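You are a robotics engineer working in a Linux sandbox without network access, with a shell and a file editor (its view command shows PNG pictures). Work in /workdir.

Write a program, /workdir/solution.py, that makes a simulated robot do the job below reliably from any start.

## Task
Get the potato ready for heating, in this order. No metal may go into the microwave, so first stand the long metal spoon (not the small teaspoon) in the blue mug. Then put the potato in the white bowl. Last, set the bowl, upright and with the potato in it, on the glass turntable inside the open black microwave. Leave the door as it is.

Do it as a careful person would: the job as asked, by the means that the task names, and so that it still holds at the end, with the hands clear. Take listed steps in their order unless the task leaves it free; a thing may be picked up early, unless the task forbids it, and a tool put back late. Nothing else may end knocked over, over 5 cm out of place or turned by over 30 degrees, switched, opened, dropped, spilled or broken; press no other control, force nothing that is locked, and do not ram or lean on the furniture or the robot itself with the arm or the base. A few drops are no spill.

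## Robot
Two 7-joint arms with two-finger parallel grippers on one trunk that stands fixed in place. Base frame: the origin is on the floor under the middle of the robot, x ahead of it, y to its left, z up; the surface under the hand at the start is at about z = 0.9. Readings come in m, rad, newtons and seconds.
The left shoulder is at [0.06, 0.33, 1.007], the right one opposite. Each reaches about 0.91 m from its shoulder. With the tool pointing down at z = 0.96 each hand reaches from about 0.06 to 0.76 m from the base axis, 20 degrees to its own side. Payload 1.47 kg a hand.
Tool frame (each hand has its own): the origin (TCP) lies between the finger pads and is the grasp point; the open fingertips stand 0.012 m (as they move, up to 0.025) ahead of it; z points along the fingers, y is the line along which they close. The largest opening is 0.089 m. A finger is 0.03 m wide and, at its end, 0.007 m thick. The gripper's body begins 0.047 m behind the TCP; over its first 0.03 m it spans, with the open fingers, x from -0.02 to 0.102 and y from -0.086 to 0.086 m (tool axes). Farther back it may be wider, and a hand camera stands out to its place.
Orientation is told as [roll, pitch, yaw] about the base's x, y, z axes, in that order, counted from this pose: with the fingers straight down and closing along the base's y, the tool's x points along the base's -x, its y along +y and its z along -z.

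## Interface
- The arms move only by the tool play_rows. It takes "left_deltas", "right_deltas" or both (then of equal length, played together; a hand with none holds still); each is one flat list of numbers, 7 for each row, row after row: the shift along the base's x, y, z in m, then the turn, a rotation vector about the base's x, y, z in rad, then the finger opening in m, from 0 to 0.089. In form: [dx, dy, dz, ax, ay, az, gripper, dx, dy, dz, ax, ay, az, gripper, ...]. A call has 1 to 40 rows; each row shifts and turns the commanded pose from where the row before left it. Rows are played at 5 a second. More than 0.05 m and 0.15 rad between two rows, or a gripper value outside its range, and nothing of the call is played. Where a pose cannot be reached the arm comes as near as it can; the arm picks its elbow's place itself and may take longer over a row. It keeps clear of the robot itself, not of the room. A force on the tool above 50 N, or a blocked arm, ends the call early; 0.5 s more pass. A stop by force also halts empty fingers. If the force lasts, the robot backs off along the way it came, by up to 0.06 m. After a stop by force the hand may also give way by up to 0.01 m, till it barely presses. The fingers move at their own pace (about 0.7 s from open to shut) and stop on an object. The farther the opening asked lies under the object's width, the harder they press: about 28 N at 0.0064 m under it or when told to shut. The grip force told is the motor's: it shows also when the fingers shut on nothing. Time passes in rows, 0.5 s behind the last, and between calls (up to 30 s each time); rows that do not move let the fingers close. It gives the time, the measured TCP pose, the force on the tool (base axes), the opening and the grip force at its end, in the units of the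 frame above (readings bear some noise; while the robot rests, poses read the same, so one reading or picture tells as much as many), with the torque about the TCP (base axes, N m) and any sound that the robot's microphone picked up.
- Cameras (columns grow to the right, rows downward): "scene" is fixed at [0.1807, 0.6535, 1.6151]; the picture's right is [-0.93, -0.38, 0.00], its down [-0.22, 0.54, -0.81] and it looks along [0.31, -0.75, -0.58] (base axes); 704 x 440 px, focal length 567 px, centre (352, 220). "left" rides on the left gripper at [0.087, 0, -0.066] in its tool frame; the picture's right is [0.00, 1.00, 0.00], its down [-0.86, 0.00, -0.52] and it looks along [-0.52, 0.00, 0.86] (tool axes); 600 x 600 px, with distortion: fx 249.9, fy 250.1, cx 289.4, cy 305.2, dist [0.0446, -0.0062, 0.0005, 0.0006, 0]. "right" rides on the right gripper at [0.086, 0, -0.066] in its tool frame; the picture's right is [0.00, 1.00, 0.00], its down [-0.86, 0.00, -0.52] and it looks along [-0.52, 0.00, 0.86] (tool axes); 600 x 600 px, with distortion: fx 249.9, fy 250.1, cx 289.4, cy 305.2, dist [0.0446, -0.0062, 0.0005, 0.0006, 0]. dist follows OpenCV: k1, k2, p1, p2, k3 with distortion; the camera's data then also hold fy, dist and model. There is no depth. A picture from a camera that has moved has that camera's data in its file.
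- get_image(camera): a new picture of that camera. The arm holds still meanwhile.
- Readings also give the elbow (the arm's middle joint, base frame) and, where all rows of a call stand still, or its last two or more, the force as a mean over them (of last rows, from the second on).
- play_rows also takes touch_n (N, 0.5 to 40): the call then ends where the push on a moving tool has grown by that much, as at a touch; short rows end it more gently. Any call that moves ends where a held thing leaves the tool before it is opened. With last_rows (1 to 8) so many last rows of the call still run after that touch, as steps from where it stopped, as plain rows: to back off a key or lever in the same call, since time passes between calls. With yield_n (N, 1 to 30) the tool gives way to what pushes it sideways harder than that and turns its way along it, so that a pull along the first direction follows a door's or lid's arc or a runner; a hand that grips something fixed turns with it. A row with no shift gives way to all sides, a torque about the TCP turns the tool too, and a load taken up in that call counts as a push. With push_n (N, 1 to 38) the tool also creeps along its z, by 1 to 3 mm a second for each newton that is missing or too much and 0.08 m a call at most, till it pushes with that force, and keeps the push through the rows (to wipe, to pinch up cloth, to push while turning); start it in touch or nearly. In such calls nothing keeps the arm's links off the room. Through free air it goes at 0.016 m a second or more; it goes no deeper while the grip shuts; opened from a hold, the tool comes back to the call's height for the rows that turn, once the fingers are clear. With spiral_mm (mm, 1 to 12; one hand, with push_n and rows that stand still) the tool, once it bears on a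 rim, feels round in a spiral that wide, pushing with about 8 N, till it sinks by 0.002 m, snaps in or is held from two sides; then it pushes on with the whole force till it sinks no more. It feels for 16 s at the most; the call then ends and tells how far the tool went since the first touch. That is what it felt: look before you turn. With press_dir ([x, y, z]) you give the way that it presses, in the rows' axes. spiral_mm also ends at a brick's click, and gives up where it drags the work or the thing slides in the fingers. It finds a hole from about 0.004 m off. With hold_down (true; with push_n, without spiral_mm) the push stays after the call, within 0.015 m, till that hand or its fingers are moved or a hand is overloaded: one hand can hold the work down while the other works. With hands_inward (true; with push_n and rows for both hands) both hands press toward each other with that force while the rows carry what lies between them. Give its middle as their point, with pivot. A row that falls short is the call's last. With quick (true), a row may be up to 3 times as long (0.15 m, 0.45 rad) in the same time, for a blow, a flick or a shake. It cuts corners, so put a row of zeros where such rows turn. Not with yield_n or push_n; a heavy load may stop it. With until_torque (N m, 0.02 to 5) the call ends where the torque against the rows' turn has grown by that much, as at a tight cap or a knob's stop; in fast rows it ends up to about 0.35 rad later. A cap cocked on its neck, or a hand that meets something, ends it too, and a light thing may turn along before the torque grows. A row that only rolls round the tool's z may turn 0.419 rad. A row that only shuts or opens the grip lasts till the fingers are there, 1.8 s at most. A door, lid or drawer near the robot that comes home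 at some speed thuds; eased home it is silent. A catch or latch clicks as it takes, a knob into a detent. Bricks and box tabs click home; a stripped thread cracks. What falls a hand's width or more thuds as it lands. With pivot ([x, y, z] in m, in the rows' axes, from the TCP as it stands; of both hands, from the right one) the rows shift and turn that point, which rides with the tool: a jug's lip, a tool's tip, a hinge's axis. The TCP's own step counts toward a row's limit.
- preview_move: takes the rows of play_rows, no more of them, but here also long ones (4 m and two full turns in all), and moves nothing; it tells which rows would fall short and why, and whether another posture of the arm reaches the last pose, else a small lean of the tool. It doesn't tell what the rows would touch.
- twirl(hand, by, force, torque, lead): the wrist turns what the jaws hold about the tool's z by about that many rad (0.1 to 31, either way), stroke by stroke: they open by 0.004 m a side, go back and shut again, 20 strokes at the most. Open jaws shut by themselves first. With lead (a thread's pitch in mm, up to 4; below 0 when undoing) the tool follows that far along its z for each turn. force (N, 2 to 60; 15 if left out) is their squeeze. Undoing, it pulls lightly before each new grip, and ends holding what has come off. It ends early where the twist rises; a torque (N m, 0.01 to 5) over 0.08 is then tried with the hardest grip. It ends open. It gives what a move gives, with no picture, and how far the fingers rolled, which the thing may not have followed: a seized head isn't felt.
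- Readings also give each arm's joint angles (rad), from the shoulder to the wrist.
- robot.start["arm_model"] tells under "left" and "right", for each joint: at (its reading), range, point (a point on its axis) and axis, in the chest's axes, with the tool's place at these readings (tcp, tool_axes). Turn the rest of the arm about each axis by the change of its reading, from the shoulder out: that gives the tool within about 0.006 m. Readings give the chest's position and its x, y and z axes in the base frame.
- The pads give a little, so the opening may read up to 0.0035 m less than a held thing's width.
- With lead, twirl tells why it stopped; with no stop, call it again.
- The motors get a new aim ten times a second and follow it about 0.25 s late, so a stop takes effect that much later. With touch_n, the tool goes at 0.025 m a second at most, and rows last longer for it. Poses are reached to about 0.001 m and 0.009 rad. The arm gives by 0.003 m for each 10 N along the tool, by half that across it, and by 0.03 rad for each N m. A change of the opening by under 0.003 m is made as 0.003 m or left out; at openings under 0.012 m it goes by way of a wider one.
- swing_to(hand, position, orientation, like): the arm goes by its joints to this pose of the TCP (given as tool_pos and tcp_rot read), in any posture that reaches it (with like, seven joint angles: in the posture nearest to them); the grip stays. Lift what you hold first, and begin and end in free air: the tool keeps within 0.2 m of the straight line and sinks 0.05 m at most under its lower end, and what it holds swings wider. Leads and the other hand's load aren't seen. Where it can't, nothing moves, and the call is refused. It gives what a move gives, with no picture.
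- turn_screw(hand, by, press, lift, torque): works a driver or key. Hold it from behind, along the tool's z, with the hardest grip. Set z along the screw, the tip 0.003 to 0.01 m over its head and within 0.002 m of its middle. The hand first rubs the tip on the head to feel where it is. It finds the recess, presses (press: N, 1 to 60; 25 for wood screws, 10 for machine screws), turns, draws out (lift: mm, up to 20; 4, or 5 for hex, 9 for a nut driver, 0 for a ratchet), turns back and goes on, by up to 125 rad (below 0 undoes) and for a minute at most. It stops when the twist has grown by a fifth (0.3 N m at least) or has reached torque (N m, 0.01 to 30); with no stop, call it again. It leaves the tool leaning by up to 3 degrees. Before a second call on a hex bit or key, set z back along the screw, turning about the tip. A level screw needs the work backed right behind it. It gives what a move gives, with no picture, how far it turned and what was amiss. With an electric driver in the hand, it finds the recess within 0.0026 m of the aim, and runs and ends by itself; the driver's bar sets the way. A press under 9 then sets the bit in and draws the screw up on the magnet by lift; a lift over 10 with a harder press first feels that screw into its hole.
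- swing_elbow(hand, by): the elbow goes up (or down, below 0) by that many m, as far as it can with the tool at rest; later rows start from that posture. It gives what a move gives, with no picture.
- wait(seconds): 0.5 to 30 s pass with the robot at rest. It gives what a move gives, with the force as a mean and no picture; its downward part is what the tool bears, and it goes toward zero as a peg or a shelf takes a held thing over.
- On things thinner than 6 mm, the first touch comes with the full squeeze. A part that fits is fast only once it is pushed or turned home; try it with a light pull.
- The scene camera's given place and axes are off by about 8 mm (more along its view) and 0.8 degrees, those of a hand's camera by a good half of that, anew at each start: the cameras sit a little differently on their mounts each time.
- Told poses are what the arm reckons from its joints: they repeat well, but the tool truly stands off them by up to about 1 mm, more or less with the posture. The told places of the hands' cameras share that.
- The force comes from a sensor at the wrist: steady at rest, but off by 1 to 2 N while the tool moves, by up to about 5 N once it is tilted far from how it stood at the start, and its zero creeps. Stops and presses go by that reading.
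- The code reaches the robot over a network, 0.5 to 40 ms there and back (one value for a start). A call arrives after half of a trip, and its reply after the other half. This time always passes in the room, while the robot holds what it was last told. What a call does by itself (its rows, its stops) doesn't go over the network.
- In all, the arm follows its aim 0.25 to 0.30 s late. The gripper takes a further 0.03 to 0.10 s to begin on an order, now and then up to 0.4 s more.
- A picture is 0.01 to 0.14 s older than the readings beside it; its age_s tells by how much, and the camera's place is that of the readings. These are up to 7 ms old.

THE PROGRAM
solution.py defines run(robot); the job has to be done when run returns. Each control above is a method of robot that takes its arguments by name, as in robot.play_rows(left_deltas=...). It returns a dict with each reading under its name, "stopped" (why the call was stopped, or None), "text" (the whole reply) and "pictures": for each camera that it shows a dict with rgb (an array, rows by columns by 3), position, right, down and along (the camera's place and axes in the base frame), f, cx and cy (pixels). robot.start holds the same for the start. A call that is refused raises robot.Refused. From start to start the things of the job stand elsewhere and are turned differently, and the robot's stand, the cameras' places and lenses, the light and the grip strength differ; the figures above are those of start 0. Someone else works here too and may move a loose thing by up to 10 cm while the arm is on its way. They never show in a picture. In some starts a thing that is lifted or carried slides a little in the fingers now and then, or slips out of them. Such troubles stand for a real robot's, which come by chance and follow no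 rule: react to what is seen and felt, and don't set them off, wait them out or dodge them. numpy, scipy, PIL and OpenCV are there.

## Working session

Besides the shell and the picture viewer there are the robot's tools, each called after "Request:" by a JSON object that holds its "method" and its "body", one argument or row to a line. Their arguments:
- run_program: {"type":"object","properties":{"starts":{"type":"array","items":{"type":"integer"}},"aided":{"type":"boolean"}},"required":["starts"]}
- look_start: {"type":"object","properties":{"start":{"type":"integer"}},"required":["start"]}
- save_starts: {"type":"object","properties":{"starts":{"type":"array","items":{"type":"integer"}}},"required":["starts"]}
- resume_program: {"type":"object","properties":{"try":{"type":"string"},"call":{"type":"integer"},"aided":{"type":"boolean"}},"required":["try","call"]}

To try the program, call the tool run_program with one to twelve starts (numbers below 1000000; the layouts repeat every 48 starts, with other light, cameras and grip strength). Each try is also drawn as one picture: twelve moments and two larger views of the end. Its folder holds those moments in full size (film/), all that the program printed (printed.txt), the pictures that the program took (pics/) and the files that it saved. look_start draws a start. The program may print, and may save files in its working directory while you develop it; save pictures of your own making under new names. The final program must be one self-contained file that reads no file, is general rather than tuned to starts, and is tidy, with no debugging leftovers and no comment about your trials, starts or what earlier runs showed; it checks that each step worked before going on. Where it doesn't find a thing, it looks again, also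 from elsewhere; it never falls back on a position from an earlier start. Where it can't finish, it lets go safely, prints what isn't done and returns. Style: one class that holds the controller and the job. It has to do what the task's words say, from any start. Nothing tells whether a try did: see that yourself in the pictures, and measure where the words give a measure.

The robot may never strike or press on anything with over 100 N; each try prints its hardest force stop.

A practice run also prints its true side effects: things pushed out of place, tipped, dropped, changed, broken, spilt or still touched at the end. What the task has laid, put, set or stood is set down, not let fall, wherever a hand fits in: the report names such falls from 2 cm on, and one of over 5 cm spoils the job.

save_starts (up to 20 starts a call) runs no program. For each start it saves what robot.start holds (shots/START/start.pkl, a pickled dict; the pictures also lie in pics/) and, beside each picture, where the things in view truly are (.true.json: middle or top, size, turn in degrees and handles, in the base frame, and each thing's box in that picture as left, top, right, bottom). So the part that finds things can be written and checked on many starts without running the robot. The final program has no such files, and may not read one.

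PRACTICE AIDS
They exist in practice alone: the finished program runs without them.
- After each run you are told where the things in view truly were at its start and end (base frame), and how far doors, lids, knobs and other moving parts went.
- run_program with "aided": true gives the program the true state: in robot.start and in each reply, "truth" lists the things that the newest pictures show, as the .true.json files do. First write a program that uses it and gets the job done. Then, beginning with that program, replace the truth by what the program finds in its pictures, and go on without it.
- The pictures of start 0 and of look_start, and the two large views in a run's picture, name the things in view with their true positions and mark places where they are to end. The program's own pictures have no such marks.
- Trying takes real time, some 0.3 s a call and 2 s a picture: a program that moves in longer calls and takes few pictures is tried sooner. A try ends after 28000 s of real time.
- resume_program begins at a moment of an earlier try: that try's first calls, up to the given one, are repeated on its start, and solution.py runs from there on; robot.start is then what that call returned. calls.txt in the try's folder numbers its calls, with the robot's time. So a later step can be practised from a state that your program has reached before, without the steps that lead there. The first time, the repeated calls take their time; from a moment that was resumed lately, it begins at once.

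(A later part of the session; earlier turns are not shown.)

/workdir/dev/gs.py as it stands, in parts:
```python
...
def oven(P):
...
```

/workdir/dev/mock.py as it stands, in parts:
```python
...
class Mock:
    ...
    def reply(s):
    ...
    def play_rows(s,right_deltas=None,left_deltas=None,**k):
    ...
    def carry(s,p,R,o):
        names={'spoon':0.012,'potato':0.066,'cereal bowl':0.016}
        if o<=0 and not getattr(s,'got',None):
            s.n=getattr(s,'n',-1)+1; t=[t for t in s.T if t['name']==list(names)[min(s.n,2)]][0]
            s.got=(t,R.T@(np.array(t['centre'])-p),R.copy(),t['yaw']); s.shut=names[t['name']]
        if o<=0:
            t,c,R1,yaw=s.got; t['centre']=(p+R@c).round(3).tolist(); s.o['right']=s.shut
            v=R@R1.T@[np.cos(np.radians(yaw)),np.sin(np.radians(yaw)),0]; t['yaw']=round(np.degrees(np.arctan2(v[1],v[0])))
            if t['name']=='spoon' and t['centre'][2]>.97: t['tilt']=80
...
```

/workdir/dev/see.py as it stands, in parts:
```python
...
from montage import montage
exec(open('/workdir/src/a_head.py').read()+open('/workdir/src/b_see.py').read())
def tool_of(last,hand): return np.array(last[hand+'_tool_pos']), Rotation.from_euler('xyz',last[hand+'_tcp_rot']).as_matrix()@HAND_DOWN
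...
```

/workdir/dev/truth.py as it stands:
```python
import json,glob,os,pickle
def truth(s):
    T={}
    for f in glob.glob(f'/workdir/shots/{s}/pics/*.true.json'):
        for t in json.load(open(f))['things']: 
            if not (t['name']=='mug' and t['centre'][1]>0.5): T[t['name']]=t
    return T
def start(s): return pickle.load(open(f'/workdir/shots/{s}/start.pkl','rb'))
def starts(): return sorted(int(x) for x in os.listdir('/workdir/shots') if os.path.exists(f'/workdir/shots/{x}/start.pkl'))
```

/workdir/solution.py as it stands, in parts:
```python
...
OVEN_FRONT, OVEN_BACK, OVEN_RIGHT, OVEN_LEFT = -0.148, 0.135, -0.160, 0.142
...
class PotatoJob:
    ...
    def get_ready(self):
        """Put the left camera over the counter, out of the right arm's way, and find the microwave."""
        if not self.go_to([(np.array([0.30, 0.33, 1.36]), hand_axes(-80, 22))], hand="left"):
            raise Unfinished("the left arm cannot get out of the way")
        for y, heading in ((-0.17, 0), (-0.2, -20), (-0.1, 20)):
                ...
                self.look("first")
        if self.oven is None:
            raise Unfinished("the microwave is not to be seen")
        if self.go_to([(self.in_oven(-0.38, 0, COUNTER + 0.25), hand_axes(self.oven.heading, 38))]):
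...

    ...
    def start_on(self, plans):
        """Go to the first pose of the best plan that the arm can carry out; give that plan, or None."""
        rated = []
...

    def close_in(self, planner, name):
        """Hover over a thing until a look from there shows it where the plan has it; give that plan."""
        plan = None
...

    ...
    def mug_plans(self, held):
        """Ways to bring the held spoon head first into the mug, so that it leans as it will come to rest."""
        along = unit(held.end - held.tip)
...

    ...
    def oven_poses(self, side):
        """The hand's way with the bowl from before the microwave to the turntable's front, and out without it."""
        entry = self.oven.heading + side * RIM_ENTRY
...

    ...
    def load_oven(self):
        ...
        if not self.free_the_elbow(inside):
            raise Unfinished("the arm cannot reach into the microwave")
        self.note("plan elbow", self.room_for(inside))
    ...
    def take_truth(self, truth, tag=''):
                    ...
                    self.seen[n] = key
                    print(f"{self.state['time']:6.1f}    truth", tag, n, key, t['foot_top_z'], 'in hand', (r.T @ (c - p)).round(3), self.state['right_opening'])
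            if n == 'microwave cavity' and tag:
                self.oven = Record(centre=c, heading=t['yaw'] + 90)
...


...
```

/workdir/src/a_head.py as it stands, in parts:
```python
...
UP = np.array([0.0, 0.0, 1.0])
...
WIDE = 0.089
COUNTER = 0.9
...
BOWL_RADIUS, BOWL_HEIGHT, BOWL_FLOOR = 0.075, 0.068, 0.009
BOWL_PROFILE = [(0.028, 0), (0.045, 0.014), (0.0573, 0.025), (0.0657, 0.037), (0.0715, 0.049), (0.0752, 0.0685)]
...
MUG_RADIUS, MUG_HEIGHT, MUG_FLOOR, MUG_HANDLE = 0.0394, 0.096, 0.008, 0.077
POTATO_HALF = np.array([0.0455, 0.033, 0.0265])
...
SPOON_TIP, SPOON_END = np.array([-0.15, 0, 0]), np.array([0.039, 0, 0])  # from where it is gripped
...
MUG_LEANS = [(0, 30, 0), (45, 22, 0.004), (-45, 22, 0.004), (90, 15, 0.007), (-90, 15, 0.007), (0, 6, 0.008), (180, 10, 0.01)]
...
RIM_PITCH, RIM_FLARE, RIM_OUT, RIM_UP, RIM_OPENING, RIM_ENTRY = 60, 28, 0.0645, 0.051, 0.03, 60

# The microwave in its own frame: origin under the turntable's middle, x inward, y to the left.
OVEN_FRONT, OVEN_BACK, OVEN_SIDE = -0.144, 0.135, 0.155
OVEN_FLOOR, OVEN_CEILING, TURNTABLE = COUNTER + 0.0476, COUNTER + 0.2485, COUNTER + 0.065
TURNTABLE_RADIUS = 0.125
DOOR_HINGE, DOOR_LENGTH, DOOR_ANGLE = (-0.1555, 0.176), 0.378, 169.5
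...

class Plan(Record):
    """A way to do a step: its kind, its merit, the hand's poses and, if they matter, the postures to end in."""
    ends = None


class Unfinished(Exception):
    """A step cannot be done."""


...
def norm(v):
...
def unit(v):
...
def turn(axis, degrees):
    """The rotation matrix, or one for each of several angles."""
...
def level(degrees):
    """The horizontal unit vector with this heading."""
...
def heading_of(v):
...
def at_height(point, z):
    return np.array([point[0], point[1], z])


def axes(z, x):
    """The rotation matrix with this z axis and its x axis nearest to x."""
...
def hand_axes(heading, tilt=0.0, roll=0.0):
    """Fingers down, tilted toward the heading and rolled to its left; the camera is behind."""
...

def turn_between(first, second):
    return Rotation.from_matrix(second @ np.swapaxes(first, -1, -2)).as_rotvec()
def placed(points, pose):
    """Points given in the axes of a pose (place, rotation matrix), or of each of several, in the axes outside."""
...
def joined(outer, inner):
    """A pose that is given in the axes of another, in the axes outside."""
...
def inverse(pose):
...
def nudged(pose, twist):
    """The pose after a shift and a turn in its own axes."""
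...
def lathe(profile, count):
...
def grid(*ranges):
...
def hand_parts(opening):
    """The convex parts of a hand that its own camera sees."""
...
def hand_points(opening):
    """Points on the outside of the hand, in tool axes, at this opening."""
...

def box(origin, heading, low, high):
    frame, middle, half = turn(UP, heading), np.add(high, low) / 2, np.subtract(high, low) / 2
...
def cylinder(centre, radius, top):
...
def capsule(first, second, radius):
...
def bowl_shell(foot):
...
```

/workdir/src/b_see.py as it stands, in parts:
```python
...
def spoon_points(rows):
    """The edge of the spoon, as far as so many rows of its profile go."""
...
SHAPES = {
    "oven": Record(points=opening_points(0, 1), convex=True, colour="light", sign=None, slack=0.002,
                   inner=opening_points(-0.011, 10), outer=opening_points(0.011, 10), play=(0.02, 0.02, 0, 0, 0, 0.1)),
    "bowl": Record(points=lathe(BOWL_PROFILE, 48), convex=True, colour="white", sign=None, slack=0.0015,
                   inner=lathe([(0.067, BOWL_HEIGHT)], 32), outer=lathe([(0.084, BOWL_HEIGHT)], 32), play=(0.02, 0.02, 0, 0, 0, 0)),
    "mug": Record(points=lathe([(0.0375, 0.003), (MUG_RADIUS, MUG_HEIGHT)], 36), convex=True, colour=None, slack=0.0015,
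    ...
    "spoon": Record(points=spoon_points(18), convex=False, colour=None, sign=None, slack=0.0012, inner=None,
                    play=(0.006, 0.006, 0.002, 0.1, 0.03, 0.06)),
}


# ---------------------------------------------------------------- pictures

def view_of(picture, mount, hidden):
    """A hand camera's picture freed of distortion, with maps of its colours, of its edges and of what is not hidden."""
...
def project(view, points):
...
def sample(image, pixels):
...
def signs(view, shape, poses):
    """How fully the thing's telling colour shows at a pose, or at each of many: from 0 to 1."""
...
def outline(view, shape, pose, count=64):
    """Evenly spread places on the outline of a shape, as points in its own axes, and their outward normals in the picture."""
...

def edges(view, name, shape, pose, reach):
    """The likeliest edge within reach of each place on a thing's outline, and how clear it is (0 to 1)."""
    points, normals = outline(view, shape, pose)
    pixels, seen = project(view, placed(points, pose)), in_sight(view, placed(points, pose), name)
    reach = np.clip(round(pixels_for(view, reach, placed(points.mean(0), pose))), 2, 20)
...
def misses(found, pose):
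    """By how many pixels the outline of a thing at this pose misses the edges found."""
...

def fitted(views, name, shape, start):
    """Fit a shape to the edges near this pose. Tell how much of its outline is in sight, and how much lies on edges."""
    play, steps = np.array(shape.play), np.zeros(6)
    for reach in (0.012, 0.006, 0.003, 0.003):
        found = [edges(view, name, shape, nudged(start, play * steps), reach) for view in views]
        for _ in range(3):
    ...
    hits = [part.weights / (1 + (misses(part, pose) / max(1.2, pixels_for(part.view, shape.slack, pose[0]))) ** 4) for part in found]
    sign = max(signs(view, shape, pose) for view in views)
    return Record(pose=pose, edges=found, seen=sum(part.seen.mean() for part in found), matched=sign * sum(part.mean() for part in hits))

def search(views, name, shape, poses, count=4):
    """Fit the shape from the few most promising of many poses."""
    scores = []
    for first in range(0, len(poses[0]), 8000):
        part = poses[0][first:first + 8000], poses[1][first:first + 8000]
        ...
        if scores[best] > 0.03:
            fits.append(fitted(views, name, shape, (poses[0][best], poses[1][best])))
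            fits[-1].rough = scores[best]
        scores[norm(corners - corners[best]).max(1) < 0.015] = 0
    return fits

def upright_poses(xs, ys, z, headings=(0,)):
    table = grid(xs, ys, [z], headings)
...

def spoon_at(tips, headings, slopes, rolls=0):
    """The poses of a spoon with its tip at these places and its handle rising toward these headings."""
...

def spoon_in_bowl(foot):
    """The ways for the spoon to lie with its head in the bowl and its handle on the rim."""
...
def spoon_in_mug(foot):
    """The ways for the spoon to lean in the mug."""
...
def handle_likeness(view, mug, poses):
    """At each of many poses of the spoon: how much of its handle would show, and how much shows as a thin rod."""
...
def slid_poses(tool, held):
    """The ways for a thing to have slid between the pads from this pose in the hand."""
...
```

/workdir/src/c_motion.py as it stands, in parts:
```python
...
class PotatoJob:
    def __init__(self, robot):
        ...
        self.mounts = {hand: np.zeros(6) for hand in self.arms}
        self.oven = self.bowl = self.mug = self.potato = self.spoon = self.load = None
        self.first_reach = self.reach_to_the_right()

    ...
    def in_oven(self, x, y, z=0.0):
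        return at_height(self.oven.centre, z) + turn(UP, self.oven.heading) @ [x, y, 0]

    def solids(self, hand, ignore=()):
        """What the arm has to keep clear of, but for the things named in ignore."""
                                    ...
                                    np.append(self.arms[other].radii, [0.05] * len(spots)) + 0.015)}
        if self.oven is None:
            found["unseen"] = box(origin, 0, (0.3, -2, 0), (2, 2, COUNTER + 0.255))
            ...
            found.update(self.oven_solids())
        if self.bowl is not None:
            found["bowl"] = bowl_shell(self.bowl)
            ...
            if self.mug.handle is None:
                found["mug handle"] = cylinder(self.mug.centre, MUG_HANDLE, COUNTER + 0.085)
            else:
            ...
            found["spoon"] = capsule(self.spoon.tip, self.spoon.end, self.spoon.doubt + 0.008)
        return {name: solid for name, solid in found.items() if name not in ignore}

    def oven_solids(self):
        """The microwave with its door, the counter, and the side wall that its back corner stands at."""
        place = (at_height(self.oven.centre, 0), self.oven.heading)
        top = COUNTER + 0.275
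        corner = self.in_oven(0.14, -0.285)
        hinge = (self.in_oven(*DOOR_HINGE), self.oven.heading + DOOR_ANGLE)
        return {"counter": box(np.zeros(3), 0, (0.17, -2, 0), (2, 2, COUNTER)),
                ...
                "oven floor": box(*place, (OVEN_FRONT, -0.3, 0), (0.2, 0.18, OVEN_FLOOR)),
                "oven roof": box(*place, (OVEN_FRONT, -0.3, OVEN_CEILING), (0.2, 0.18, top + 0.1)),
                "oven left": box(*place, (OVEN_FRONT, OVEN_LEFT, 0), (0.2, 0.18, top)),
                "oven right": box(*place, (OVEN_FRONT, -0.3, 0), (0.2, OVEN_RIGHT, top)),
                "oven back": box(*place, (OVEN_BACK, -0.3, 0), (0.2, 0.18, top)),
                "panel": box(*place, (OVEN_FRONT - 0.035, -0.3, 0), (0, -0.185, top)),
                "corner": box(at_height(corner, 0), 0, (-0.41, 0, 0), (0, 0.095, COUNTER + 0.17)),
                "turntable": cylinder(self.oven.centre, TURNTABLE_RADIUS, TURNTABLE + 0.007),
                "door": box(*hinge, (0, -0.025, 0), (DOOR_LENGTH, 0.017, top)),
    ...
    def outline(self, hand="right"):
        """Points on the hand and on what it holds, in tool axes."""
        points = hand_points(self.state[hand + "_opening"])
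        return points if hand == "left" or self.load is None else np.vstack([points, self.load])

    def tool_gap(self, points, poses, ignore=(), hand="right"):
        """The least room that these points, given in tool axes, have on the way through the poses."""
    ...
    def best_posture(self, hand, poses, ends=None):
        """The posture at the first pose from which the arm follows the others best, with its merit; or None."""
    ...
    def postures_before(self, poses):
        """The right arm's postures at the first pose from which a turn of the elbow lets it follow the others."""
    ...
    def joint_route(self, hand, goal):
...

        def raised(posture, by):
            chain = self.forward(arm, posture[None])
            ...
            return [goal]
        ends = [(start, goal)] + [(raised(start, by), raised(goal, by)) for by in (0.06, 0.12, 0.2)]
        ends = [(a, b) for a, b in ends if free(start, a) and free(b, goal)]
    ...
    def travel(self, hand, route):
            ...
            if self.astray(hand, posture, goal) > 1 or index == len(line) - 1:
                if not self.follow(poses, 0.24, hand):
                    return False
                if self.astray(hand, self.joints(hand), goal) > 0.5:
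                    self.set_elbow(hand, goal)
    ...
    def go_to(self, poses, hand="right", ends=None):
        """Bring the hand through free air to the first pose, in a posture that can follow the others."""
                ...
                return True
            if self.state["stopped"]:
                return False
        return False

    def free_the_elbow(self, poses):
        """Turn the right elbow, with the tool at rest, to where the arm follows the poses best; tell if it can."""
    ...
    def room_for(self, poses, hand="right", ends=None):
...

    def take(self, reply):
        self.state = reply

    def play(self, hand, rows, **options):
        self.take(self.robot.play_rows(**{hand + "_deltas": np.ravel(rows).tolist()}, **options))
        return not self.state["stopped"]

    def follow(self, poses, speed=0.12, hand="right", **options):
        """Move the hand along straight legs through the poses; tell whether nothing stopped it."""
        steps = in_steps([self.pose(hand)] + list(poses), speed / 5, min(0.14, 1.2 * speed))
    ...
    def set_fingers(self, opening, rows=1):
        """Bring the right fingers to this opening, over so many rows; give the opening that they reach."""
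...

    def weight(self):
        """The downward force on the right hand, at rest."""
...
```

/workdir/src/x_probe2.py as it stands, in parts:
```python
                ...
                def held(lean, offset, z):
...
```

```bash
cd /workdir; cp -r src src_aided_v1; python3 - <<'E'
s=open('/workdir/src/a_head.py').read()
s=s.replace('''class Plan(Record):
    """A way to do a step: its kind, its merit, the hand's poses and, if they matter, the postures to end in."""
    ends = None


class Unfinished(Exception):
    """A step cannot be done."""
''','''class Setback(Exception):
    """A step has not worked."""
''')
s=s.replace('''def box(origin''','''def box(origin''')
s=s.replace('''def turn_between(''','''def heading_at(pose):
    return heading_of(pose[1][:, 0])


def apart(first, second):
    """The distance between two places, seen from above."""
    return norm(first[..., :2] - second[..., :2])


def raised(pose, by):
    return pose[0] + by * UP, pose[1]


def drawn_back(pose, by):
    return pose[0] - by * pose[1][:, 2], pose[1]


def turn_between(''')
open('/workdir/src/a_head.py','w').write(s)

s=open('/workdir/src/b_see.py').read()
s=s.replace('''                    play=(0.006, 0.006, 0.002, 0.1, 0.03, 0.06)),
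}''','''                    play=(0.006, 0.006, 0.002, 0.1, 0.03, 0.06)),
    "held spoon": Record(points=spoon_points(11), convex=False, colour=None, sign=None, slack=0.0006, inner=None,
                         play=(0.008, 0.002, 0.008, 0.08, 0.1, 0.03)),
}''')
s=s.replace('''def edges(view, name, shape, pose, reach):''','''def edges(view, name, pose, reach):''').replace('''    points, normals = outline(view, shape, pose)
''','''    shape = SHAPES[name]
    points, normals = outline(view, shape, pose)
''').replace('def fitted(views, name, shape, start):','def fitted(views, name, start):').replace('''    play, steps = np.array(shape.play), np.zeros(6)
''','''    shape = SHAPES[name]
    play, steps = np.array(shape.play), np.zeros(6)
''').replace('edges(view, name, shape, nudged','edges(view, name, nudged').replace('def search(views, name, shape, poses, count=4):','def search(views, name, poses, count=5):').replace('''    scores = []
''','''    shape, scores = SHAPES[name], []
''').replace('fitted(views, name, shape, (poses','fitted(views, name, (poses').replace('''            fits[-1].rough = scores[best]
''','')
old=s[s.index('    sign = max(signs'):s.index('def search')]
new='''    seen, matched = sum(part.seen.mean() for part in found), sum(part.mean() for part in hits)
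    share = max(signs(view, shape, pose) for view in views) * matched / (seen + 0.05)
    return Record(pose=pose, edges=found, seen=seen, share=share)


'''
s=s.replace(old,new).replace('and how much lies on edges','and what share of that lies on edges')
old=s[s.index('def upright_poses'):s.index('def spoon_at')]
new='''def floor_grid(xs, ys, step, z):
    return grid(np.arange(*xs, step), np.arange(*ys, step), [z])


def upright_poses(places, headings=(0,)):
    return np.repeat(places, len(headings), axis=0), turn(UP, np.tile(np.array(headings, float), len(places)))


def mug_handle(views, foot):
    """The heading of the mug's handle: that which best explains the blue beside the mug."""
    angles, poses = np.radians(np.arange(-60, 61, 15)), upright_poses(foot[None], range(0, 360, 4))
    loop = np.column_stack([0.045 + 0.027 * np.cos(angles), 0 * angles, 0.052 + 0.028 * np.sin(angles)])
    scores = 0
    for view in views:
        beside = view.clear.copy()
        body = project(view, foot + SHAPES["mug"].points * [1.1, 1.1, 1])
        cv2.fillConvexPoly(beside, cv2.convexHull(np.clip(body, -3000, 3000).astype(np.int32)), 0)
        scores += sample(beside * (cv2.dilate(view.colours["blue"], np.ones((3, 3))) - 0.4), project(view, placed(loop, poses))).sum(1)
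    return 4 * np.argmax(scores)


'''
s=s.replace(old,new)
open('/workdir/src/b_see.py','w').write(s)

s=open('/workdir/src/c_motion.py').read()
s=s.replace('''        self.oven = self.bowl = self.mug = self.potato = self.spoon = self.load = None
''','''        self.at = {}  # the poses of the things, as last seen
        self.spoon_in = None  # "bowl", "mug" or "counter"
        self.held = None  # what the right hand holds
        self.sightings = []  # fits from which the cameras' mounts are worked out, until something is touched
''')
s=s.replace('''        return at_height(self.oven.centre, z) + turn(UP, self.oven.heading) @ [x, y, 0]
''','''        return placed(np.array([x, y, z]), self.at["oven"])

    def inward(self):
        return heading_at(self.at["oven"])
''')
s=s.replace('if self.oven is None:','if "oven" not in self.at:')
old=s[s.index('        if self.bowl is not None:'):s.index('        return {name: solid')]
new='''        if self.spoon_in is None:
            found["unseen low"] = box(origin, 0, (0.17, -0.45, 0), (0.7, 0.3, COUNTER + 0.12))
        for name, pose in self.at.items():
            if name == "bowl":
                found[name] = bowl_shell(pose[0])
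            elif name == "mug":
                found[name] = cylinder(pose[0], MUG_RADIUS, COUNTER + MUG_HEIGHT)
                found["mug handle"] = box(pose[0], heading_at(pose), (0, -0.014, 0), (MUG_HANDLE, 0.014, 0.085))
            elif name == "potato":
                found[name] = capsule(*placed(grid([-0.0165, 0.0165], [0], [0]), pose), 0.031)
            elif name == "spoon":
                found[name] = capsule(placed(SPOON_TIP, pose), placed(SPOON_END, pose), 0.018 if self.spoon_in == "mug" else 0.008)
'''
s=s.replace(old,new)
s=s.replace('place = (at_height(self.oven.centre, 0), self.oven.heading)','place = (self.in_oven(0, 0), self.inward())').replace('self.oven.heading + DOOR_ANGLE','self.inward() + DOOR_ANGLE').replace('cylinder(self.oven.centre, TURN','cylinder(place[0], TURN')
s=s.replace('(OVEN_FRONT, OVEN_LEFT, 0)','(OVEN_FRONT, OVEN_SIDE - 0.004, 0)').replace('(0.2, OVEN_RIGHT, top)','(0.2, -OVEN_SIDE, top)').replace('(OVEN_FRONT, -0.3, OVEN_CEILING)','(OVEN_FRONT, -0.3, OVEN_CEILING - 0.005)')
s=s.replace('(OVEN_FRONT - 0.035, -0.3, 0), (0, -0.185, top)','(OVEN_FRONT - 0.039, -0.3, 0), (0, -0.18, top)').replace('(-0.41, 0, 0), (0, 0.095, COUNTER + 0.17)','(-0.43, 0, 0), (0, 0.1, COUNTER + 0.17)')
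s=s.replace('hand == "left" or self.load is None else np.vstack([points, self.load])','hand == "left" or self.held is None else np.vstack([points, placed(self.held.points, self.held.pose)])')
s=s.replace('''        def raised(posture, by):''','''        def higher(posture, by):''').replace('(raised(start, by), raised(goal, by))','(higher(start, by), higher(goal, by))')
s=s.replace('''                if not self.follow(poses, 0.24, hand):
                    return False
''','''                self.follow(poses, 0.24, hand)
''')
s=s.replace('''            if self.state["stopped"]:
                return False
        return False
''','''        return False
''')
s=s.replace('''    def take(self, reply):
        self.state = reply

    def play(self, hand, rows, **options):
        self.take(self.robot.play_rows(**{hand + "_deltas": np.ravel(rows).tolist()}, **options))
        return not self.state["stopped"]
''','''    def take(self, reply, feeling=False):
        """Keep a move's readings. A stop is a setback, but for a touch that was felt for."""
        self.state = reply
        if self.held and ("left the tool" in (reply["stopped"] or "") or reply["right_opening"] < self.held.width / 2):
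            name, self.held = self.held.name, None
            raise Setback(f"the {name} has slipped out of the fingers")
        if reply["stopped"] and not feeling:
            raise Setback(reply["stopped"])

    def play(self, hand, rows, **options):
        self.take(self.robot.play_rows(**{hand + "_deltas": np.ravel(rows).tolist()}, **options), "touch_n" in options)
        return not self.state["stopped"]
''')
s=s.replace('tell whether nothing stopped it','tell whether no touch ended it')
s=s[:s.index('    def weight(self)')]
open('/workdir/src/c_motion.py','w').write(s)
E
cat > src/d_job.py <<'E'
    def start_on(self, plans):
        """Go to the first pose of the best plan that the arm can carry out; give that plan, or None."""
        rated = []
        for plan in sorted(plans, key=lambda plan: -plan.merit)[:40]:
            posture = self.best_posture("right", plan.poses, plan.ends)
            if posture is not None:
                rated.append((plan.merit + posture.merit, plan))
            if len(rated) == 4:
                break
        return next((plan for _, plan in sorted(rated, key=lambda pair: -pair[0]) if self.go_to(plan.poses, ends=plan.ends)), None)

    def close_in(self, planner, name):
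        """Hover over a thing until a look from there shows it where the plan has it; give that plan."""
        plan = None
        for _ in range(5):
            plans = planner()
            near = [new for new in plans if plan and new.kind == plan.kind and norm(new.poses[0][0] - plan.poses[0][0]) < 0.02]
            if near and self.room_for(near[0].poses, ends=near[0].ends) > 0.004:
                return near[0]
            plan = self.start_on(plans)
            if plan is None:
                break
            self.watch(name)
        raise Setback(f"there is no free way to the {name}")

    def grip(self, name, widths, points, way_back):
        """Shut the fingers on a thing that should be of a width in this range."""
        self.sightings = None
        width = self.set_fingers(0.0)
        if not widths[0] < width < widths[1]:
            self.set_fingers(min(WIDE, width + 0.03), 3)
            self.follow(way_back[:1], touch_n=8)
            raise Setback(f"the fingers have missed the {name}")
        pose = joined(inverse(self.pose()), self.at.pop(name))
        self.held = Record(name=name, width=width, pose=pose, points=points, way_back=way_back)

    def release(self, by):
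        """Open the fingers gently by so much, and note where the thing is left."""
        held, self.held = self.held, None
        self.at[held.name] = joined(self.pose(), held.pose)
        self.set_fingers(min(WIDE, held.width + by), 4)

    def let_go(self):
        """Set down what the hand holds where it was taken from, or else below the hand, and draw the hand away."""
        if self.held:
            way_back = self.held.way_back
            if self.held.name == "bowl" or self.go_to(way_back):
                self.follow(way_back[:-1], 0.06)
                self.follow([raised(way_back[-1], -0.02)], touch_n=3)
            else:
                self.follow([raised(self.pose(), COUNTER - self.pose()[0][2])], touch_n=3)
            self.release(0.016)
            ways = [way_back[-2], drawn_back(self.pose(), 0.07), raised(self.pose(), 0.07)]
            self.follow([max(ways[1:], key=lambda end: self.tool_gap(self.outline(), [self.pose(), end]))], touch_n=8)

    # ------------------------------------------------------------ looking

    def look(self, hand="right"):
        tool = self.pose(hand)
        hidden = hand_parts(self.state[hand + "_opening"])
        if hand == "right" and self.held and self.held.name == "potato":
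            hidden.append(placed(1.15 * self.held.points, self.held.pose))
        view = view_of(self.robot.get_image(camera=hand)["pictures"][hand], self.mounts[hand], [placed(part, tool) for part in hidden])
        if self.spoon_in is not None:
            view.blocks = list(self.solids(hand, ["counter", "mug handle"]).items())
        return view

    def places_for(self, name, step, z):
        """Places on the free counter where a thing may be: near where it was, if that is known."""
        places = floor_grid((0.17, 0.85), (-0.65, 0.35), step, z)
        x, y, _ = placed(places, inverse(self.at["oven"])).T
        free = np.min([solid(at_height(places, COUNTER + 0.03)) for solid in self.oven_solids().values()], axis=0) > 0.015
        free &= (x < OVEN_FRONT) & ((x < -0.56) | (y < 0.25))
        return places[free & (apart(places, self.at[name][0]) < 0.14)] if name in self.at else places[free]

    def poses_for(self, name):
        if name == "spoon":
            return upright_poses(self.places_for(name, 0.005, COUNTER + 0.009), range(0, 360, 4))
        if name != "potato":
            return upright_poses(self.places_for(name, 0.006, COUNTER))
        places = self.places_for(name, 0.01, COUNTER + POTATO_HALF[2])
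        if "bowl" in self.at:
            places[apart(places, self.at["bowl"][0]) < 0.06, 2] += BOWL_FLOOR
        return upright_poses(places, (0, 45, 90, 135))

    def find(self, name, views, poses=None, needed=0.66):
        """Look for a thing in the views. Tell True if it is found, False if it is gone, None if they do not tell."""
        fits = search(views, name, self.poses_for(name) if poses is None else poses)
        stay = fitted(views, name, self.at[name]) if name in self.at else None
        good = [fit for fit in fits + [stay] if fit and fit.share > needed and fit.seen > 0.45]
        if not good:
            return False if stay is None or stay.seen > 0.5 and stay.share < 0.4 else None
        best = max(good, key=lambda fit: fit.share + 0.1 * fit.seen + 0.05 * (fit is stay))
        moved = stay is None or apart(best.pose[0], self.at[name][0]) > 0.012
        self.at[name] = best.pose
        if name == "mug" and (moved or len(views) > 1 and self.held is None and best.seen > 1.6):
            self.at[name] = best.pose[0], turn(UP, mug_handle(views, best.pose[0]))
        elif name == "mug":
            self.at[name] = best.pose[0], stay.pose[1]
        if self.sightings is not None and name in ("oven", "bowl", "mug"):
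            self.sightings += [Record(name=name, edges=part, pose=self.at[name]) for part in best.edges]
        return True

    def find_spoon(self, views):
        """Look for the spoon in the bowl, in the mug and on the counter; tell whether it is found."""
        self.at.pop("spoon", None)
        if "bowl" in self.at and not self.bowl_is_in() and self.find("spoon", views[:1], spoon_in_bowl(self.at["bowl"][0]), 0.6):
            self.spoon_in = "bowl"
        elif "mug" in self.at and self.find_spoon_in_mug(views) > 0.57:
            self.spoon_in = "mug"
        elif self.at.pop("spoon", None) is ... or self.find("spoon", views[:1], needed=0.62):
            self.spoon_in = "counter"
        return "spoon" in self.at

    def find_spoon_in_mug(self, views):
        """Note the likeliest way for the spoon to lean in the mug; tell how well that shows."""
        poses = spoon_in_mug(self.at["mug"][0])
        shown, rod = np.sum([handle_likeness(view, self.at["mug"][0], poses) for view in views], axis=0)
        best = np.argmax(rod / (shown + 0.3))
        self.at["spoon"] = poses[0][best], poses[1][best]
        return rod[best] / (shown[best] + 0.3)

    def find_held_spoon(self, view):
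        """Measure how the spoon has slid between the fingers."""
        tool = self.pose()
        stay = fitted([view], "held spoon", joined(tool, self.held.pose))
        best = max(search([view], "held spoon", slid_poses(tool, self.held.first_pose), 10) + [stay],
                   key=lambda fit: fit.share + 0.08 * (fit is stay))
        if best.share > 0.4:
            self.held.pose = joined(inverse(tool), best.pose)

    def adjust_mounts(self):
        """Work out how the cameras sit on their mounts, such that their sightings of the same things agree."""
        used = [seen for seen in self.sightings if apart(seen.pose[0], self.at[seen.name][0]) < 0.02]
        names, start = sorted({seen.name for seen in used}), dict(self.at)

        def errors(values):
            for mount, steps in zip(self.mounts.values(), values.reshape(-1, 6)):
                mount[:] = steps * MOUNT_DOUBT
            for name, steps in zip(names, values.reshape(-1, 6)[2:]):
                self.at[name] = nudged(start[name], steps * SHAPES[name].play)
            return np.concatenate([misses(seen.edges, self.at[seen.name]) * seen.edges.weights for seen in used] + [1.5 * values])

        first = np.concatenate([mount / MOUNT_DOUBT for mount in self.mounts.values()] + [np.zeros(6 * len(names))])
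        errors(optimize.least_squares(errors, first, loss="soft_l1", f_scale=1.5, max_nfev=15).x)

    def get_ready(self):
        """Put the left camera over the counter, out of the right arm's way, and find the microwave."""
        if not self.go_to([(np.array([0.30, 0.33, 1.36]), hand_axes(-80, 22))], hand="left"):
            raise Setback("the left arm cannot get out of the way")
        poses = upright_poses(floor_grid((0.7, 1.1), (-0.6, 0.1), 0.013, 0), range(-45, 21, 5))
        for y, heading in ((-0.17, 0), (-0.2, -20), (-0.1, 20)):
            if "oven" not in self.at and self.go_to([(np.array([0.42, y, 1.27]), hand_axes(heading, 30))]):
                view = self.look()
                if self.find("oven", [view], poses):
                    self.find("bowl", [view])
        if "oven" not in self.at:
            raise Setback("the microwave is not to be seen")
        for roll in (40, -40):
            ahead = hand_axes(self.inward(), 30)
            if self.go_to([(self.in_oven(-0.38, 0, COUNTER + 0.27), turn(ahead @ [-0.52, 0, 0.86], roll) @ ahead)]):
                self.find("oven", [self.look()], poses)
                self.adjust_mounts()

    def survey(self):
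        """Look over the counter until all the things are found, from further places if need be."""
        missing = {"bowl", "mug", "potato", "spoon"} - ({"bowl", "potato"} if self.bowl_is_in() else set())
        self.set_fingers(WIDE)
        for x, y in ((-0.53, 0), (-0.56, 0.14), (-0.5, -0.12), (-0.38, 0), (-0.62, 0)):
            places = [(self.in_oven(x, y, COUNTER + 0.37) + 0.1 * level(heading), hand_axes(heading, tilt))
                      for heading, tilt in ((0, -12), (180, -20))]
            if self.start_on([Record(merit=0, poses=[pose], ends=None) for pose in places]) is None:
                continue
            views = [self.look(), self.look("left")]
            for name in ("bowl", "mug", "potato"):
                if name in missing and self.find(name, views[:1]):
                    missing.remove(name)
                elif name in missing:
                    self.at.pop(name, None)
            if self.sightings is not None:
                self.sightings += [Record(name=name, edges=fit.edges[0], pose=fit.pose) for name in ("bowl", "mug") if name in self.at
                                   for fit in [fitted(views[1:], name, self.at[name])] if fit.share > 0.6]
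                self.adjust_mounts()
            if "mug" in self.at:
                self.at["mug"] = self.at["mug"][0], turn(UP, mug_handle(views, self.at["mug"][0]))
            if "spoon" in missing and self.find_spoon(views):
                missing.remove("spoon")
            if not missing:
                return
        raise Setback("not to be found: the " + " and the ".join(sorted(missing)))

    def watch(self, wanted):
        """Look with both cameras whether the things are still where they were, the wanted one above all."""
        views, before = [self.look(), self.look("left")], dict(self.at)
        found = {name: self.find(name, views) for name in ("bowl", "mug", "potato")
                 if name in self.at and not (name == "potato" and self.potato_is_in())}
        if self.sightings is not None:
            self.adjust_mounts()
        moved = {name for name in found if apart(self.at[name][0], before[name][0]) > 0.01}
        if self.held and self.held.name == "spoon":
            self.find_held_spoon(views[0])
        elif self.spoon_in == "mug" and "mug" in moved:
            self.find_spoon_in_mug(views)
        elif wanted == "spoon":
            found["spoon"] = self.find("spoon", views[:1], spoon_in_bowl(self.at["bowl"][0]) if self.spoon_in == "bowl" else None, 0.6)
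        if found.get(wanted) is False or "bowl" in moved and self.held is None:
            raise Setback(f"the {wanted} is no longer where it was")

    def potato_is_in(self):
        return "potato" in self.at and "bowl" in self.at and apart(self.at["potato"][0], self.at["bowl"][0]) < 0.045

    def bowl_is_in(self):
        return "bowl" in self.at and apart(self.at["bowl"][0], self.in_oven(0, 0)) < TURNTABLE_RADIUS

    # ------------------------------------------------------------ the spoon

    def spoon_plans(self):
        along = self.at["spoon"][1][:, 0]
        slope, plans = np.degrees(np.arcsin(along[2])), []
        for tilt, roll in itertools.product((0, -12, 12), (0, 15, -15, 28, -28)):
            r = turn(along, roll) @ hand_axes(heading_of(along), slope - 29 + tilt)
            p = placed(-0.007 * UP, self.at["spoon"]) - 0.013 * r[:, 2]
            p[2] += max(0, COUNTER + 0.002 - placed(hand_points(0.01), (p, r))[:, 2].min())
            poses = [drawn_back((p, r), 0.08), (p, r), (p + 0.1 * UP - 0.02 * level(heading_of(along)), r)]
            gap = self.tool_gap(hand_points(0.04), poses, ["spoon", "counter"])
            if gap > 0.004:
                merit = min(gap, 0.012) - 0.0002 * (abs(tilt) + abs(roll))
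                plans.append(Record(kind=(tilt, roll), merit=merit, poses=poses, ends=None))
        return plans

    def mug_plans(self):
        """Ways to bring the held spoon head first into the mug, so that it leans as it will come to rest."""
        tip, own = placed(SPOON_TIP, self.held.pose), axes(self.held.pose[1][:, 0], np.array([0, 1.0, 0]))
        spoon, shut, slack = placed(self.held.points, self.held.pose), hand_points(0.01), hand_points(0.04)
        plans = []
        for heading, (side, lean, cost) in itertools.product(range(-30, 211, 15), MUG_LEANS):
            def pose(lean, offset, z):
                way = level(heading + side)
                r = axes(UP + np.tan(np.radians(lean)) * way, level(heading + 90)) @ own.T
                return self.at["mug"][0] + offset * way + z * UP - r @ tip, r
            poses = [pose(lean / 3, 0, MUG_HEIGHT + 0.06), pose(lean / 3, 0, MUG_HEIGHT + 0.018),
                     pose(lean / 2, -0.0001 * lean, 0.05), pose(lean, -0.0005 * lean, MUG_FLOOR)]
            away = raised(drawn_back(poses[-1], 0.06), 0.02)
            gap = min(self.tool_gap(shut, poses), self.tool_gap(slack, [poses[-1], away]),
                      self.tool_gap(spoon, poses, ["mug", "mug handle", "counter"]) + 0.01)
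            if gap > 0.008:
                merit = min(gap, 0.025) - cost - 0.00006 * abs(heading - 105)
                plans.append(Record(kind=(heading, side), merit=merit, poses=poses + [away], ends=None))
        return plans

    def stand_spoon(self):
        self.set_fingers(0.04)
        above, grasp, lifted = self.close_in(self.spoon_plans, "spoon").poses
        self.follow([above, drawn_back(grasp, 0.03)])
        self.follow([grasp], touch_n=4)
        self.grip("spoon", (0.002, 0.02), spoon_points(18), [lifted, grasp])
        self.held.first_pose = self.held.pose
        self.follow([lifted], 0.08)
        self.find_held_spoon(self.look())
        for attempt in range(4):
            above, over, half, down, away = self.close_in(self.mug_plans, "mug").poses
            self.follow([above, over], 0.08)
            expected = joined(self.pose(), self.held.pose)
            check = fitted([self.look()], "held spoon", expected)
            if attempt > 1 or check.share > 0.35 and norm(placed(SPOON_TIP, check.pose) - placed(SPOON_TIP, expected)) < 0.012:
                self.follow([half, down, raised(down, -0.008)], touch_n=2.5)
                if self.pose()[0][2] < down[0][2] + 0.025:
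                    break
            self.follow([over, above], 0.06)
        else:
            raise Setback("the spoon does not go into the mug")
        self.release(0.028)
        self.spoon_in = "mug"
        self.follow([away], 0.06)

    # ------------------------------------------------------------ the potato

    def potato_plans(self):
        wide, plans = hand_points(WIDE), []
        for flip, off, tilt, roll in itertools.product((0, 180), (0, 12, -12, 24, -24), (0, 15, -15, 28, -28), (0, 12, -12, 22, -22)):
            heading = heading_at(self.at["potato"]) + flip + off
            grasp = self.at["potato"][0] + (0.008 + 0.0002 * abs(roll)) * UP, hand_axes(heading, tilt, roll)
            poses = [drawn_back(grasp, 0.09), grasp, raised(grasp, 0.095)]
            gap = min(self.tool_gap(wide, poses, ["potato", "counter"]), self.tool_gap(wide, [grasp], ["potato"]) + 0.01)
            if gap > 0.004:
                merit = min(gap, 0.02) - 0.0003 * (abs(off) + abs(roll)) - 0.0002 * abs(tilt)
                plans.append(Record(kind=(flip, off, tilt, roll), merit=merit, poses=poses, ends=None))
        return plans

    def laying_plans(self):
        """Ways to lay the held potato in the bowl, best with its flat side to where the bowl will be gripped."""
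        holding, plans = hand_points(0.078), []
        tilt = np.degrees(np.arcsin(self.held.pose[1][2, 0]) * np.sign(-self.held.pose[1][0, 0]))
        for flip, off in itertools.product((0, 180), (0, 30, -30, 60, -60, 90)):
            r = hand_axes(self.inward() + flip + off, tilt)
            down = self.at["bowl"][0] + (BOWL_FLOOR + POTATO_HALF[2]) * UP - r @ (self.held.pose[0] * [1, 0, 1]), r
            poses = [raised(down, 0.09), down]
            gap = self.tool_gap(holding, poses, ["bowl", "counter"])
            if gap > 0.008:
                merit = min(gap, 0.02) - 0.0001 * abs(off) - 0.001 * norm(turn_between(self.pose()[1], r))
                plans.append(Record(kind=(flip, off), merit=merit, poses=poses, ends=None))
        return plans

    def fill_bowl(self):
        above, grasp, lifted = self.close_in(self.potato_plans, "potato").poses
        self.follow([above, drawn_back(grasp, 0.045)])
        self.follow([grasp], touch_n=4)
        self.grip("potato", (0.045, 0.082), SHAPES["potato"].points[::3], [lifted, grasp])
        self.follow([lifted], 0.08)
        over, down = self.close_in(self.laying_plans, "bowl").poses
        self.follow([over, raised(down, 0.07)])
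        self.follow([raised(down, -0.012)], touch_n=2.5)
        if self.pose()[0][2] > down[0][2] + 0.03:
            self.follow([over], 0.06)
            raise Setback("the potato does not go into the bowl")
        self.release(0.014)
        self.follow([over], 0.06)

    # ------------------------------------------------------------ the bowl

    @staticmethod
    def rim_hold(foot, side, heading, off=0.0):
        """The pose with the bowl's wall between the fingers, on its left (1) or right (-1) side, or so far off it."""
        wall = turn([1, 0, 0], -side * RIM_FLARE) @ UP
        sine, cosine = np.sin(np.radians(RIM_PITCH)), np.cos(np.radians(RIM_PITCH))
        r = axes(cosine * level(0) - sine * wall, -sine * level(0) - cosine * wall)
        p = [0, side * RIM_OUT, RIM_UP] + off * unit(wall - r[:, 2])
        return joined((foot, turn(UP, heading)), (p, r))

    def oven_poses(self, side):
        """The hand's way with the bowl from before the microwave to the turntable's front, and out without it."""
        entry = self.inward() + side * RIM_ENTRY
        stations = [(PORCH, COUNTER + CARRY, 0), (PORCH, TURNTABLE + 0.035, 0), (-0.095, TURNTABLE + 0.035, 0),
                    (-0.074, TURNTABLE + 0.01, 0), (-0.074, TURNTABLE, 0), (-0.074, TURNTABLE, 0.06), (-0.16, TURNTABLE, 0.07)]
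        return [self.rim_hold(self.in_oven(x, 0, z), side, entry, off) for x, z, off in stations]

    def bowl_plans(self):
        """Ways to grip the bowl's rim and carry it to the front of the microwave, low if nothing is in the way."""
        foot, porch, plans = self.at["bowl"][0], self.in_oven(PORCH, 0, COUNTER), []
        ends = {side: self.postures_before(self.oven_poses(side)) for side in (1, -1)}
        for side, off, height in itertools.product((1, -1), range(-120, 121, 15), (CARRY, 0.11)):
            entry = self.inward() + side * RIM_ENTRY
            above, grasp = self.rim_hold(foot, side, entry + off, 0.07), self.rim_hold(foot, side, entry + off)
            carry = [self.rim_hold(foot + share * (porch - foot) + height * UP, side, entry + (1 - share) * off)
                     for share in np.linspace(0, 1, 7)] + self.oven_poses(side)[:1]
            load = np.vstack([hand_points(0.016), placed(lathe(BOWL_PROFILE[::2] + BOWL_PROFILE[-1:], 20) + foot, inverse(grasp))])
            gap = min(self.tool_gap(hand_points(RIM_OPENING), [above, grasp], ["bowl", "potato", "counter"]),
                      self.tool_gap(load, [grasp] + carry, ["bowl", "potato", "counter"]))
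            if gap > 0.006:
                beside = self.tool_gap(hand_points(RIM_OPENING), [grasp], ["bowl", "counter"])
                merit = min(gap, 0.025) + 2 * min(beside, 0.001) - 0.00003 * abs(off) - 0.002 * side - 0.1 * height
                plans.append(Record(kind=(side, off, height), merit=merit, poses=[above, grasp, *carry], ends=ends[side]))
        return plans

    def load_oven(self):
        self.set_fingers(RIM_OPENING)
        plan = self.close_in(self.bowl_plans, "bowl")
        above, grasp, *carry = plan.poses
        porch, high, mouth, low, down, off, out = self.oven_poses(plan.kind[0])
        self.follow([above])
        self.follow([grasp], touch_n=4)
        self.grip("bowl", (0.003, 0.024), lathe(BOWL_PROFILE, 20), [above, grasp])
        del self.at["potato"]
        self.held.way_back = [carry[0], grasp]
        self.follow(carry[:1], 0.04)
        self.follow(carry[1:], 0.1)
        self.held.way_back = [porch, raised(porch, -CARRY)]
        if not self.free_the_elbow([high, mouth, low, down, off, out]):
            raise Setback("the arm cannot reach into the microwave")
        self.held.way_back = [high] + self.held.way_back
        self.follow([high, (high[0] + 0.03 * level(self.inward()), high[1])], 0.08)
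        self.follow([mouth, low, raised(down, -0.012)], touch_n=3)
        shift = self.pose()[0] - down[0]
        if apart(shift, UP) > 0.023:
            raise Setback("the bowl catches on its way in")
        self.release(0.016)
        self.follow([(off[0] + shift, off[1])], touch_n=4)
        self.follow([(out[0] + shift, out[1])], 0.08)

    def look_into_oven(self):
        """Tell whether the bowl stands in the microwave; note where, and whether the potato shows in it."""
        self.set_fingers(WIDE)
        places = floor_grid((-0.11, 0.07), (-0.08, 0.08), 0.005, TURNTABLE)
        for x, z in ((-0.24, 0.265), (-0.3, 0.24)):
            if self.go_to([(self.in_oven(x, 0, COUNTER + z), hand_axes(self.inward(), 35))]):
                view = self.look()
                if self.find("bowl", [view], upright_poses(placed(places, self.at["oven"])), 0.5):
                    return True
        return False

    def centre_bowl(self):
        """Slide the bowl to the turntable's middle, with both fingertips against its rim."""
        foot, goal = self.at["bowl"][0], self.in_oven(-0.003, 0)
        heading = self.inward() + np.clip((heading_of(goal - foot) - self.inward() + 180) % 360 - 180, -25, 25)
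        r, way = hand_axes(heading, 62), level(heading)
        touch = foot + (BOWL_HEIGHT - 0.003) * UP - 0.07 * way - 0.0226 * r[:, 2]
        before, near, pushed = ((touch + along * way, r) for along in (-0.09, -0.02, (goal - foot) @ way))
        self.set_fingers(0.05)
        if not self.go_to([before, near, pushed]):
            raise Setback("there is no free way to push the bowl")
        self.follow([near])
        self.follow([pushed], touch_n=10)
        self.follow([before], 0.08)

    def run(self):
        self.get_ready()
        self.survey()
        self.stand_spoon()
        self.survey()
        self.fill_bowl()
        self.survey()
        self.load_oven()
        self.look_into_oven()
        self.centre_bowl()
        self.look_into_oven()
        self.survey()
E
python3 - <<'E'
s=open('/workdir/src/a_head.py').read()
s=s.replace('''    return np.array([point[0], point[1], z])''','''    return point * [1, 1, 0] + z * UP''')
s=s.replace('''# The microwave in its own frame''','''# The bowl is carried so high over the counter, to a place so far before the turntable's middle.
CARRY, PORCH = 0.025, -0.26

# How far a hand's camera may sit off its told place and axes.
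MOUNT_DOUBT = np.array([0.005, 0.005, 0.005, 0.006, 0.006, 0.006])

# The microwave in its own frame''')
open('/workdir/src/a_head.py','w').write(s)
E
cat > src/x_dev.py <<'E'


# ------------------------------------------------------------ dev
import pickle, time as _time
LOG = open('log.txt', 'w', buffering=1)


class Dev(PotatoJob):
    count = 0
    truth = {}

    def note(self, *what):
        print(f"{self.state['time']:6.1f}", *what, file=LOG)

    def where(self):
        s = self.state
        return f"p={s['right_tool_pos']} F={s['right_force']} o={s['right_opening']}"

    def take(self, reply, feeling=False):
        extra = [l for l in reply['text'].split('\n') if l and not l.startswith(('left', 'right', 'time', 'chest', 'truth', 'stopped'))]
        self.state = reply
        if reply['stopped'] or extra:
            self.note('STOP', str(reply['stopped'])[:60], [e[:150] for e in extra], self.where())
        PotatoJob.take(self, reply, feeling)

    def look(self, hand="right"):
        import sys
        tag = sys._getframe(1).f_code.co_name.replace('_', '')
        if tag.startswith('<'): tag = sys._getframe(2).f_code.co_name.replace('_', '')
        real, me = self.robot, self

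        class Spy:
            def get_image(self, camera):
                r = real.get_image(camera=camera)
                me.count += 1
                pic = dict(r['pictures'][hand]); pic['rgb'] = cv2.imencode('.png', pic['rgb'])[1]
                pickle.dump({'pic': pic, 'truth': r.get('truth', []), 'last': {k: v for k, v in me.state.items() if k not in ('pictures', 'truth', 'text')},
                             'at': me.at, 'mounts': me.mounts, 'held': me.held, 'spoon_in': me.spoon_in}, open(f'p{me.count:02d}_{tag}_{hand}.pkl', 'wb'))
                me.note(f'look p{me.count:02d}', tag, hand)
                for t in r.get('truth', []):
                    c = np.array(t.get('centre', t.get('top', [0, 9, 0])), float)
                    n = {'microwave cavity': 'oven', 'cereal bowl': 'bowl'}.get(t['name'], t['name'])
                    if n in ('oven', 'bowl', 'mug', 'potato', 'spoon') and c[1] < 0.5:
                        if n == 'mug': c = c - 0.018 * level(t['yaw'])
                        old = me.truth.get(n)
                        if old is None or norm(old[0] - c) > 0.003: me.note('   TRUTH', n, c.round(3), t['yaw'], t.get('tilt'))
                        me.truth[n] = (c, t['yaw'])
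                return r
        self.robot = Spy()
        try:
            return PotatoJob.look(self, hand)
        finally:
            self.robot = real

    def err(self, name, pose):
        if name not in self.truth: return f'at {pose[0].round(3)} {heading_at(pose):.0f}'
        c, yaw = self.truth[name]
        if name == 'spoon': return f'e={norm(placed(np.array([-0.0555, 0, 0]), pose) - c) * 1000:.0f}'
        return f'e={apart(pose[0], c) * 1000:.1f}' + (f' a={(heading_at(pose) - yaw + (90 if name == "mug" else 0) + 90) % (360 if name == "mug" else 180) - (180 if name == "mug" else 90):.0f}' if name in ('mug', 'potato') else '')

    def find(self, name, views, poses=None, needed=0.66):
        global fitted
        real, fits = fitted, []
        def spy(*a):
            fits.append(real(*a)); return fits[-1]
        fitted = spy
        try: result = PotatoJob.find(self, name, views, poses, needed)
        finally: fitted = real
        own = [f for f in fits if name in self.at and norm(f.pose[0] - self.at[name][0]) < 0.012]
        show = lambda fs: '%.2f/%.2f' % max([(f.share, f.seen) for f in fs], default=(0, 0))
        self.note('  find', name, result, show(own), 'other', show([f for f in fits if not any(f is o for o in own)]), self.err(name, self.at[name]) if name in self.at else '')
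        return result

    def find_spoon_in_mug(self, views):
        score = PotatoJob.find_spoon_in_mug(self, views)
        self.note(f'  find in mug {score:.2f}', self.err('spoon', self.at['spoon']))
        return score

    def find_held_spoon(self, view):
        before = placed(SPOON_TIP, self.held.pose)
        PotatoJob.find_held_spoon(self, view)
        pose = joined(self.pose(), self.held.pose)
        self.note(f'  find held {fitted([view], "held spoon", pose).share:.2f} tip moved', ((placed(SPOON_TIP, self.held.pose) - before) * 1000).round(), self.err('spoon', pose))

    def adjust_mounts(self):
        PotatoJob.adjust_mounts(self)
        self.note('  mounts', *[np.r_[m[:3] * 1000, np.degrees(m[3:])].round(1).tolist() for m in self.mounts.values()], *[n + ' ' + self.err(n, self.at[n]) for n in ('oven', 'bowl', 'mug') if n in self.at])

    def start_on(self, plans):
        t = _time.process_time()
        plan = PotatoJob.start_on(self, plans)
        if plan is None or hasattr(plan, 'kind'): self.note('plan', len(plans), plan and (plan.kind, round(float(plan.merit), 4)), f'cpu {_time.process_time() - t:.1f}')
        return plan

    def grip(self, name, *a):
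        self.note('grip', name, self.where())
        PotatoJob.grip(self, name, *a)
        self.note('gripped', name, self.where())

    def release(self, by):
        self.note('release', self.held.name, self.where())
        PotatoJob.release(self, by)


def run(robot):
    job = Dev(robot)
    try:
        job.run()
    except Exception:
        import traceback
        traceback.print_exc(file=LOG); print(traceback.format_exc()[-400:])
    job.note('END cpu', round(_time.process_time()))
E
echo 'cd /workdir/src; cat a_head.py b_see.py c_motion.py d_job.py x_dev.py > ../solution.py' > src/build_dev.sh; sh src/build_dev.sh; python3 -c "import ast;ast.parse(open('/workdir/solution.py').read())"; cat dev/mock.py | head -70
```

```text
import sys,time,importlib.util,numpy as np,copy,os
from truth import *; from kin import *; from base import R0
class Refused(Exception): pass
class Mock:
    Refused=Refused
    def __init__(s,n,T=None):
        s.start=start(n); s.T=copy.deepcopy(list((T or truth(n)).values())); s.start['truth']=s.T
        s.arm={h:Arm(s.start,h) for h in('left','right')}; s.q={h:s.arm[h].at.copy() for h in s.arm}; s.o={h:0.089 for h in s.arm}; s.t=0; s.calls=0
    def reply(s):
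        d={'stopped':None,'text':'','time':s.t}; s.calls+=1
        for h in s.arm:
            p,R,_,_=s.arm[h].fk(s.q[h]); d[h+'_tool_pos']=p.round(4).tolist(); d[h+'_tcp_rot']=Ro.from_matrix(R@R0).as_euler('xyz').round(4).tolist()
            d[h+'_joint angles']=s.q[h].round(3).tolist(); d[h+'_opening']=s.o[h]; d[h+'_force']=[0,0,0]; d[h+'_moment']=[0,0,0]; d[h+'_gripper_force']=0
        return d
    def play_rows(s,right_deltas=None,left_deltas=None,**k):
        h='right' if right_deltas else 'left'; right_deltas=right_deltas or left_deltas; p,R,_,_=s.arm[h].fk(s.q[h])
        for r in np.array(right_deltas).reshape(-1,7):
            assert np.linalg.norm(r[:3])<=.05 and np.linalg.norm(r[3:6])<=.15 and 0<=r[6]<=.089
            p=p+r[:3]; R=Ro.from_rotvec(r[3:6]).as_matrix()@R; s.q[h],ok=s.arm[h].ik(p,R,s.q[h]); s.t+=.2; s.o[h]=r[6] if r[6]>0 else getattr(s,'shut',0.01)
            if not ok: print('MOCK: out of reach')
            if h=='right': s.carry(p,R,r[6])
        return s.reply()
    def carry(s,p,R,o):
        names={'spoon':0.012,'potato':0.066,'cereal bowl':0.016}
        if o<=0 and not getattr(s,'got',None):
            s.n=getattr(s,'n',-1)+1; t=[t for t in s.T if t['name']==list(names)[min(s.n,2)]][0]
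            s.got=(t,R.T@(np.array(t['centre'])-p),R.copy(),t['yaw']); s.shut=names[t['name']]
        if o<=0:
            t,c,R1,yaw=s.got; t['centre']=(p+R@c).round(3).tolist(); s.o['right']=s.shut
            v=R@R1.T@[np.cos(np.radians(yaw)),np.sin(np.radians(yaw)),0]; t['yaw']=round(np.degrees(np.arctan2(v[1],v[0])))
            if t['name']=='spoon' and t['centre'][2]>.97: t['tilt']=80
        elif getattr(s,'got',None) and o>s.shut+.002: s.got=None
    def swing_to(s,hand,position,orientation,like):
        s.q[hand]=np.array(like); s.t+=1.5; return s.reply()
    def wait(s,seconds): s.t+=seconds; return s.reply()
    def get_image(s,camera): return {'truth':s.T,'pictures':{}}
def load(f='/workdir/solution.py'):
    sp=importlib.util.spec_from_file_location('sol',f); m=importlib.util.module_from_spec(sp); sp.loader.exec_module(m); return m
if __name__=='__main__':
    m=load(); os.makedirs('/tmp/mock',exist_ok=True); os.chdir('/tmp/mock')
    for n in sys.argv[1:]:
        t=time.time(); m.run(Mock(int(n))); print('cpu',time.time()-t)
```

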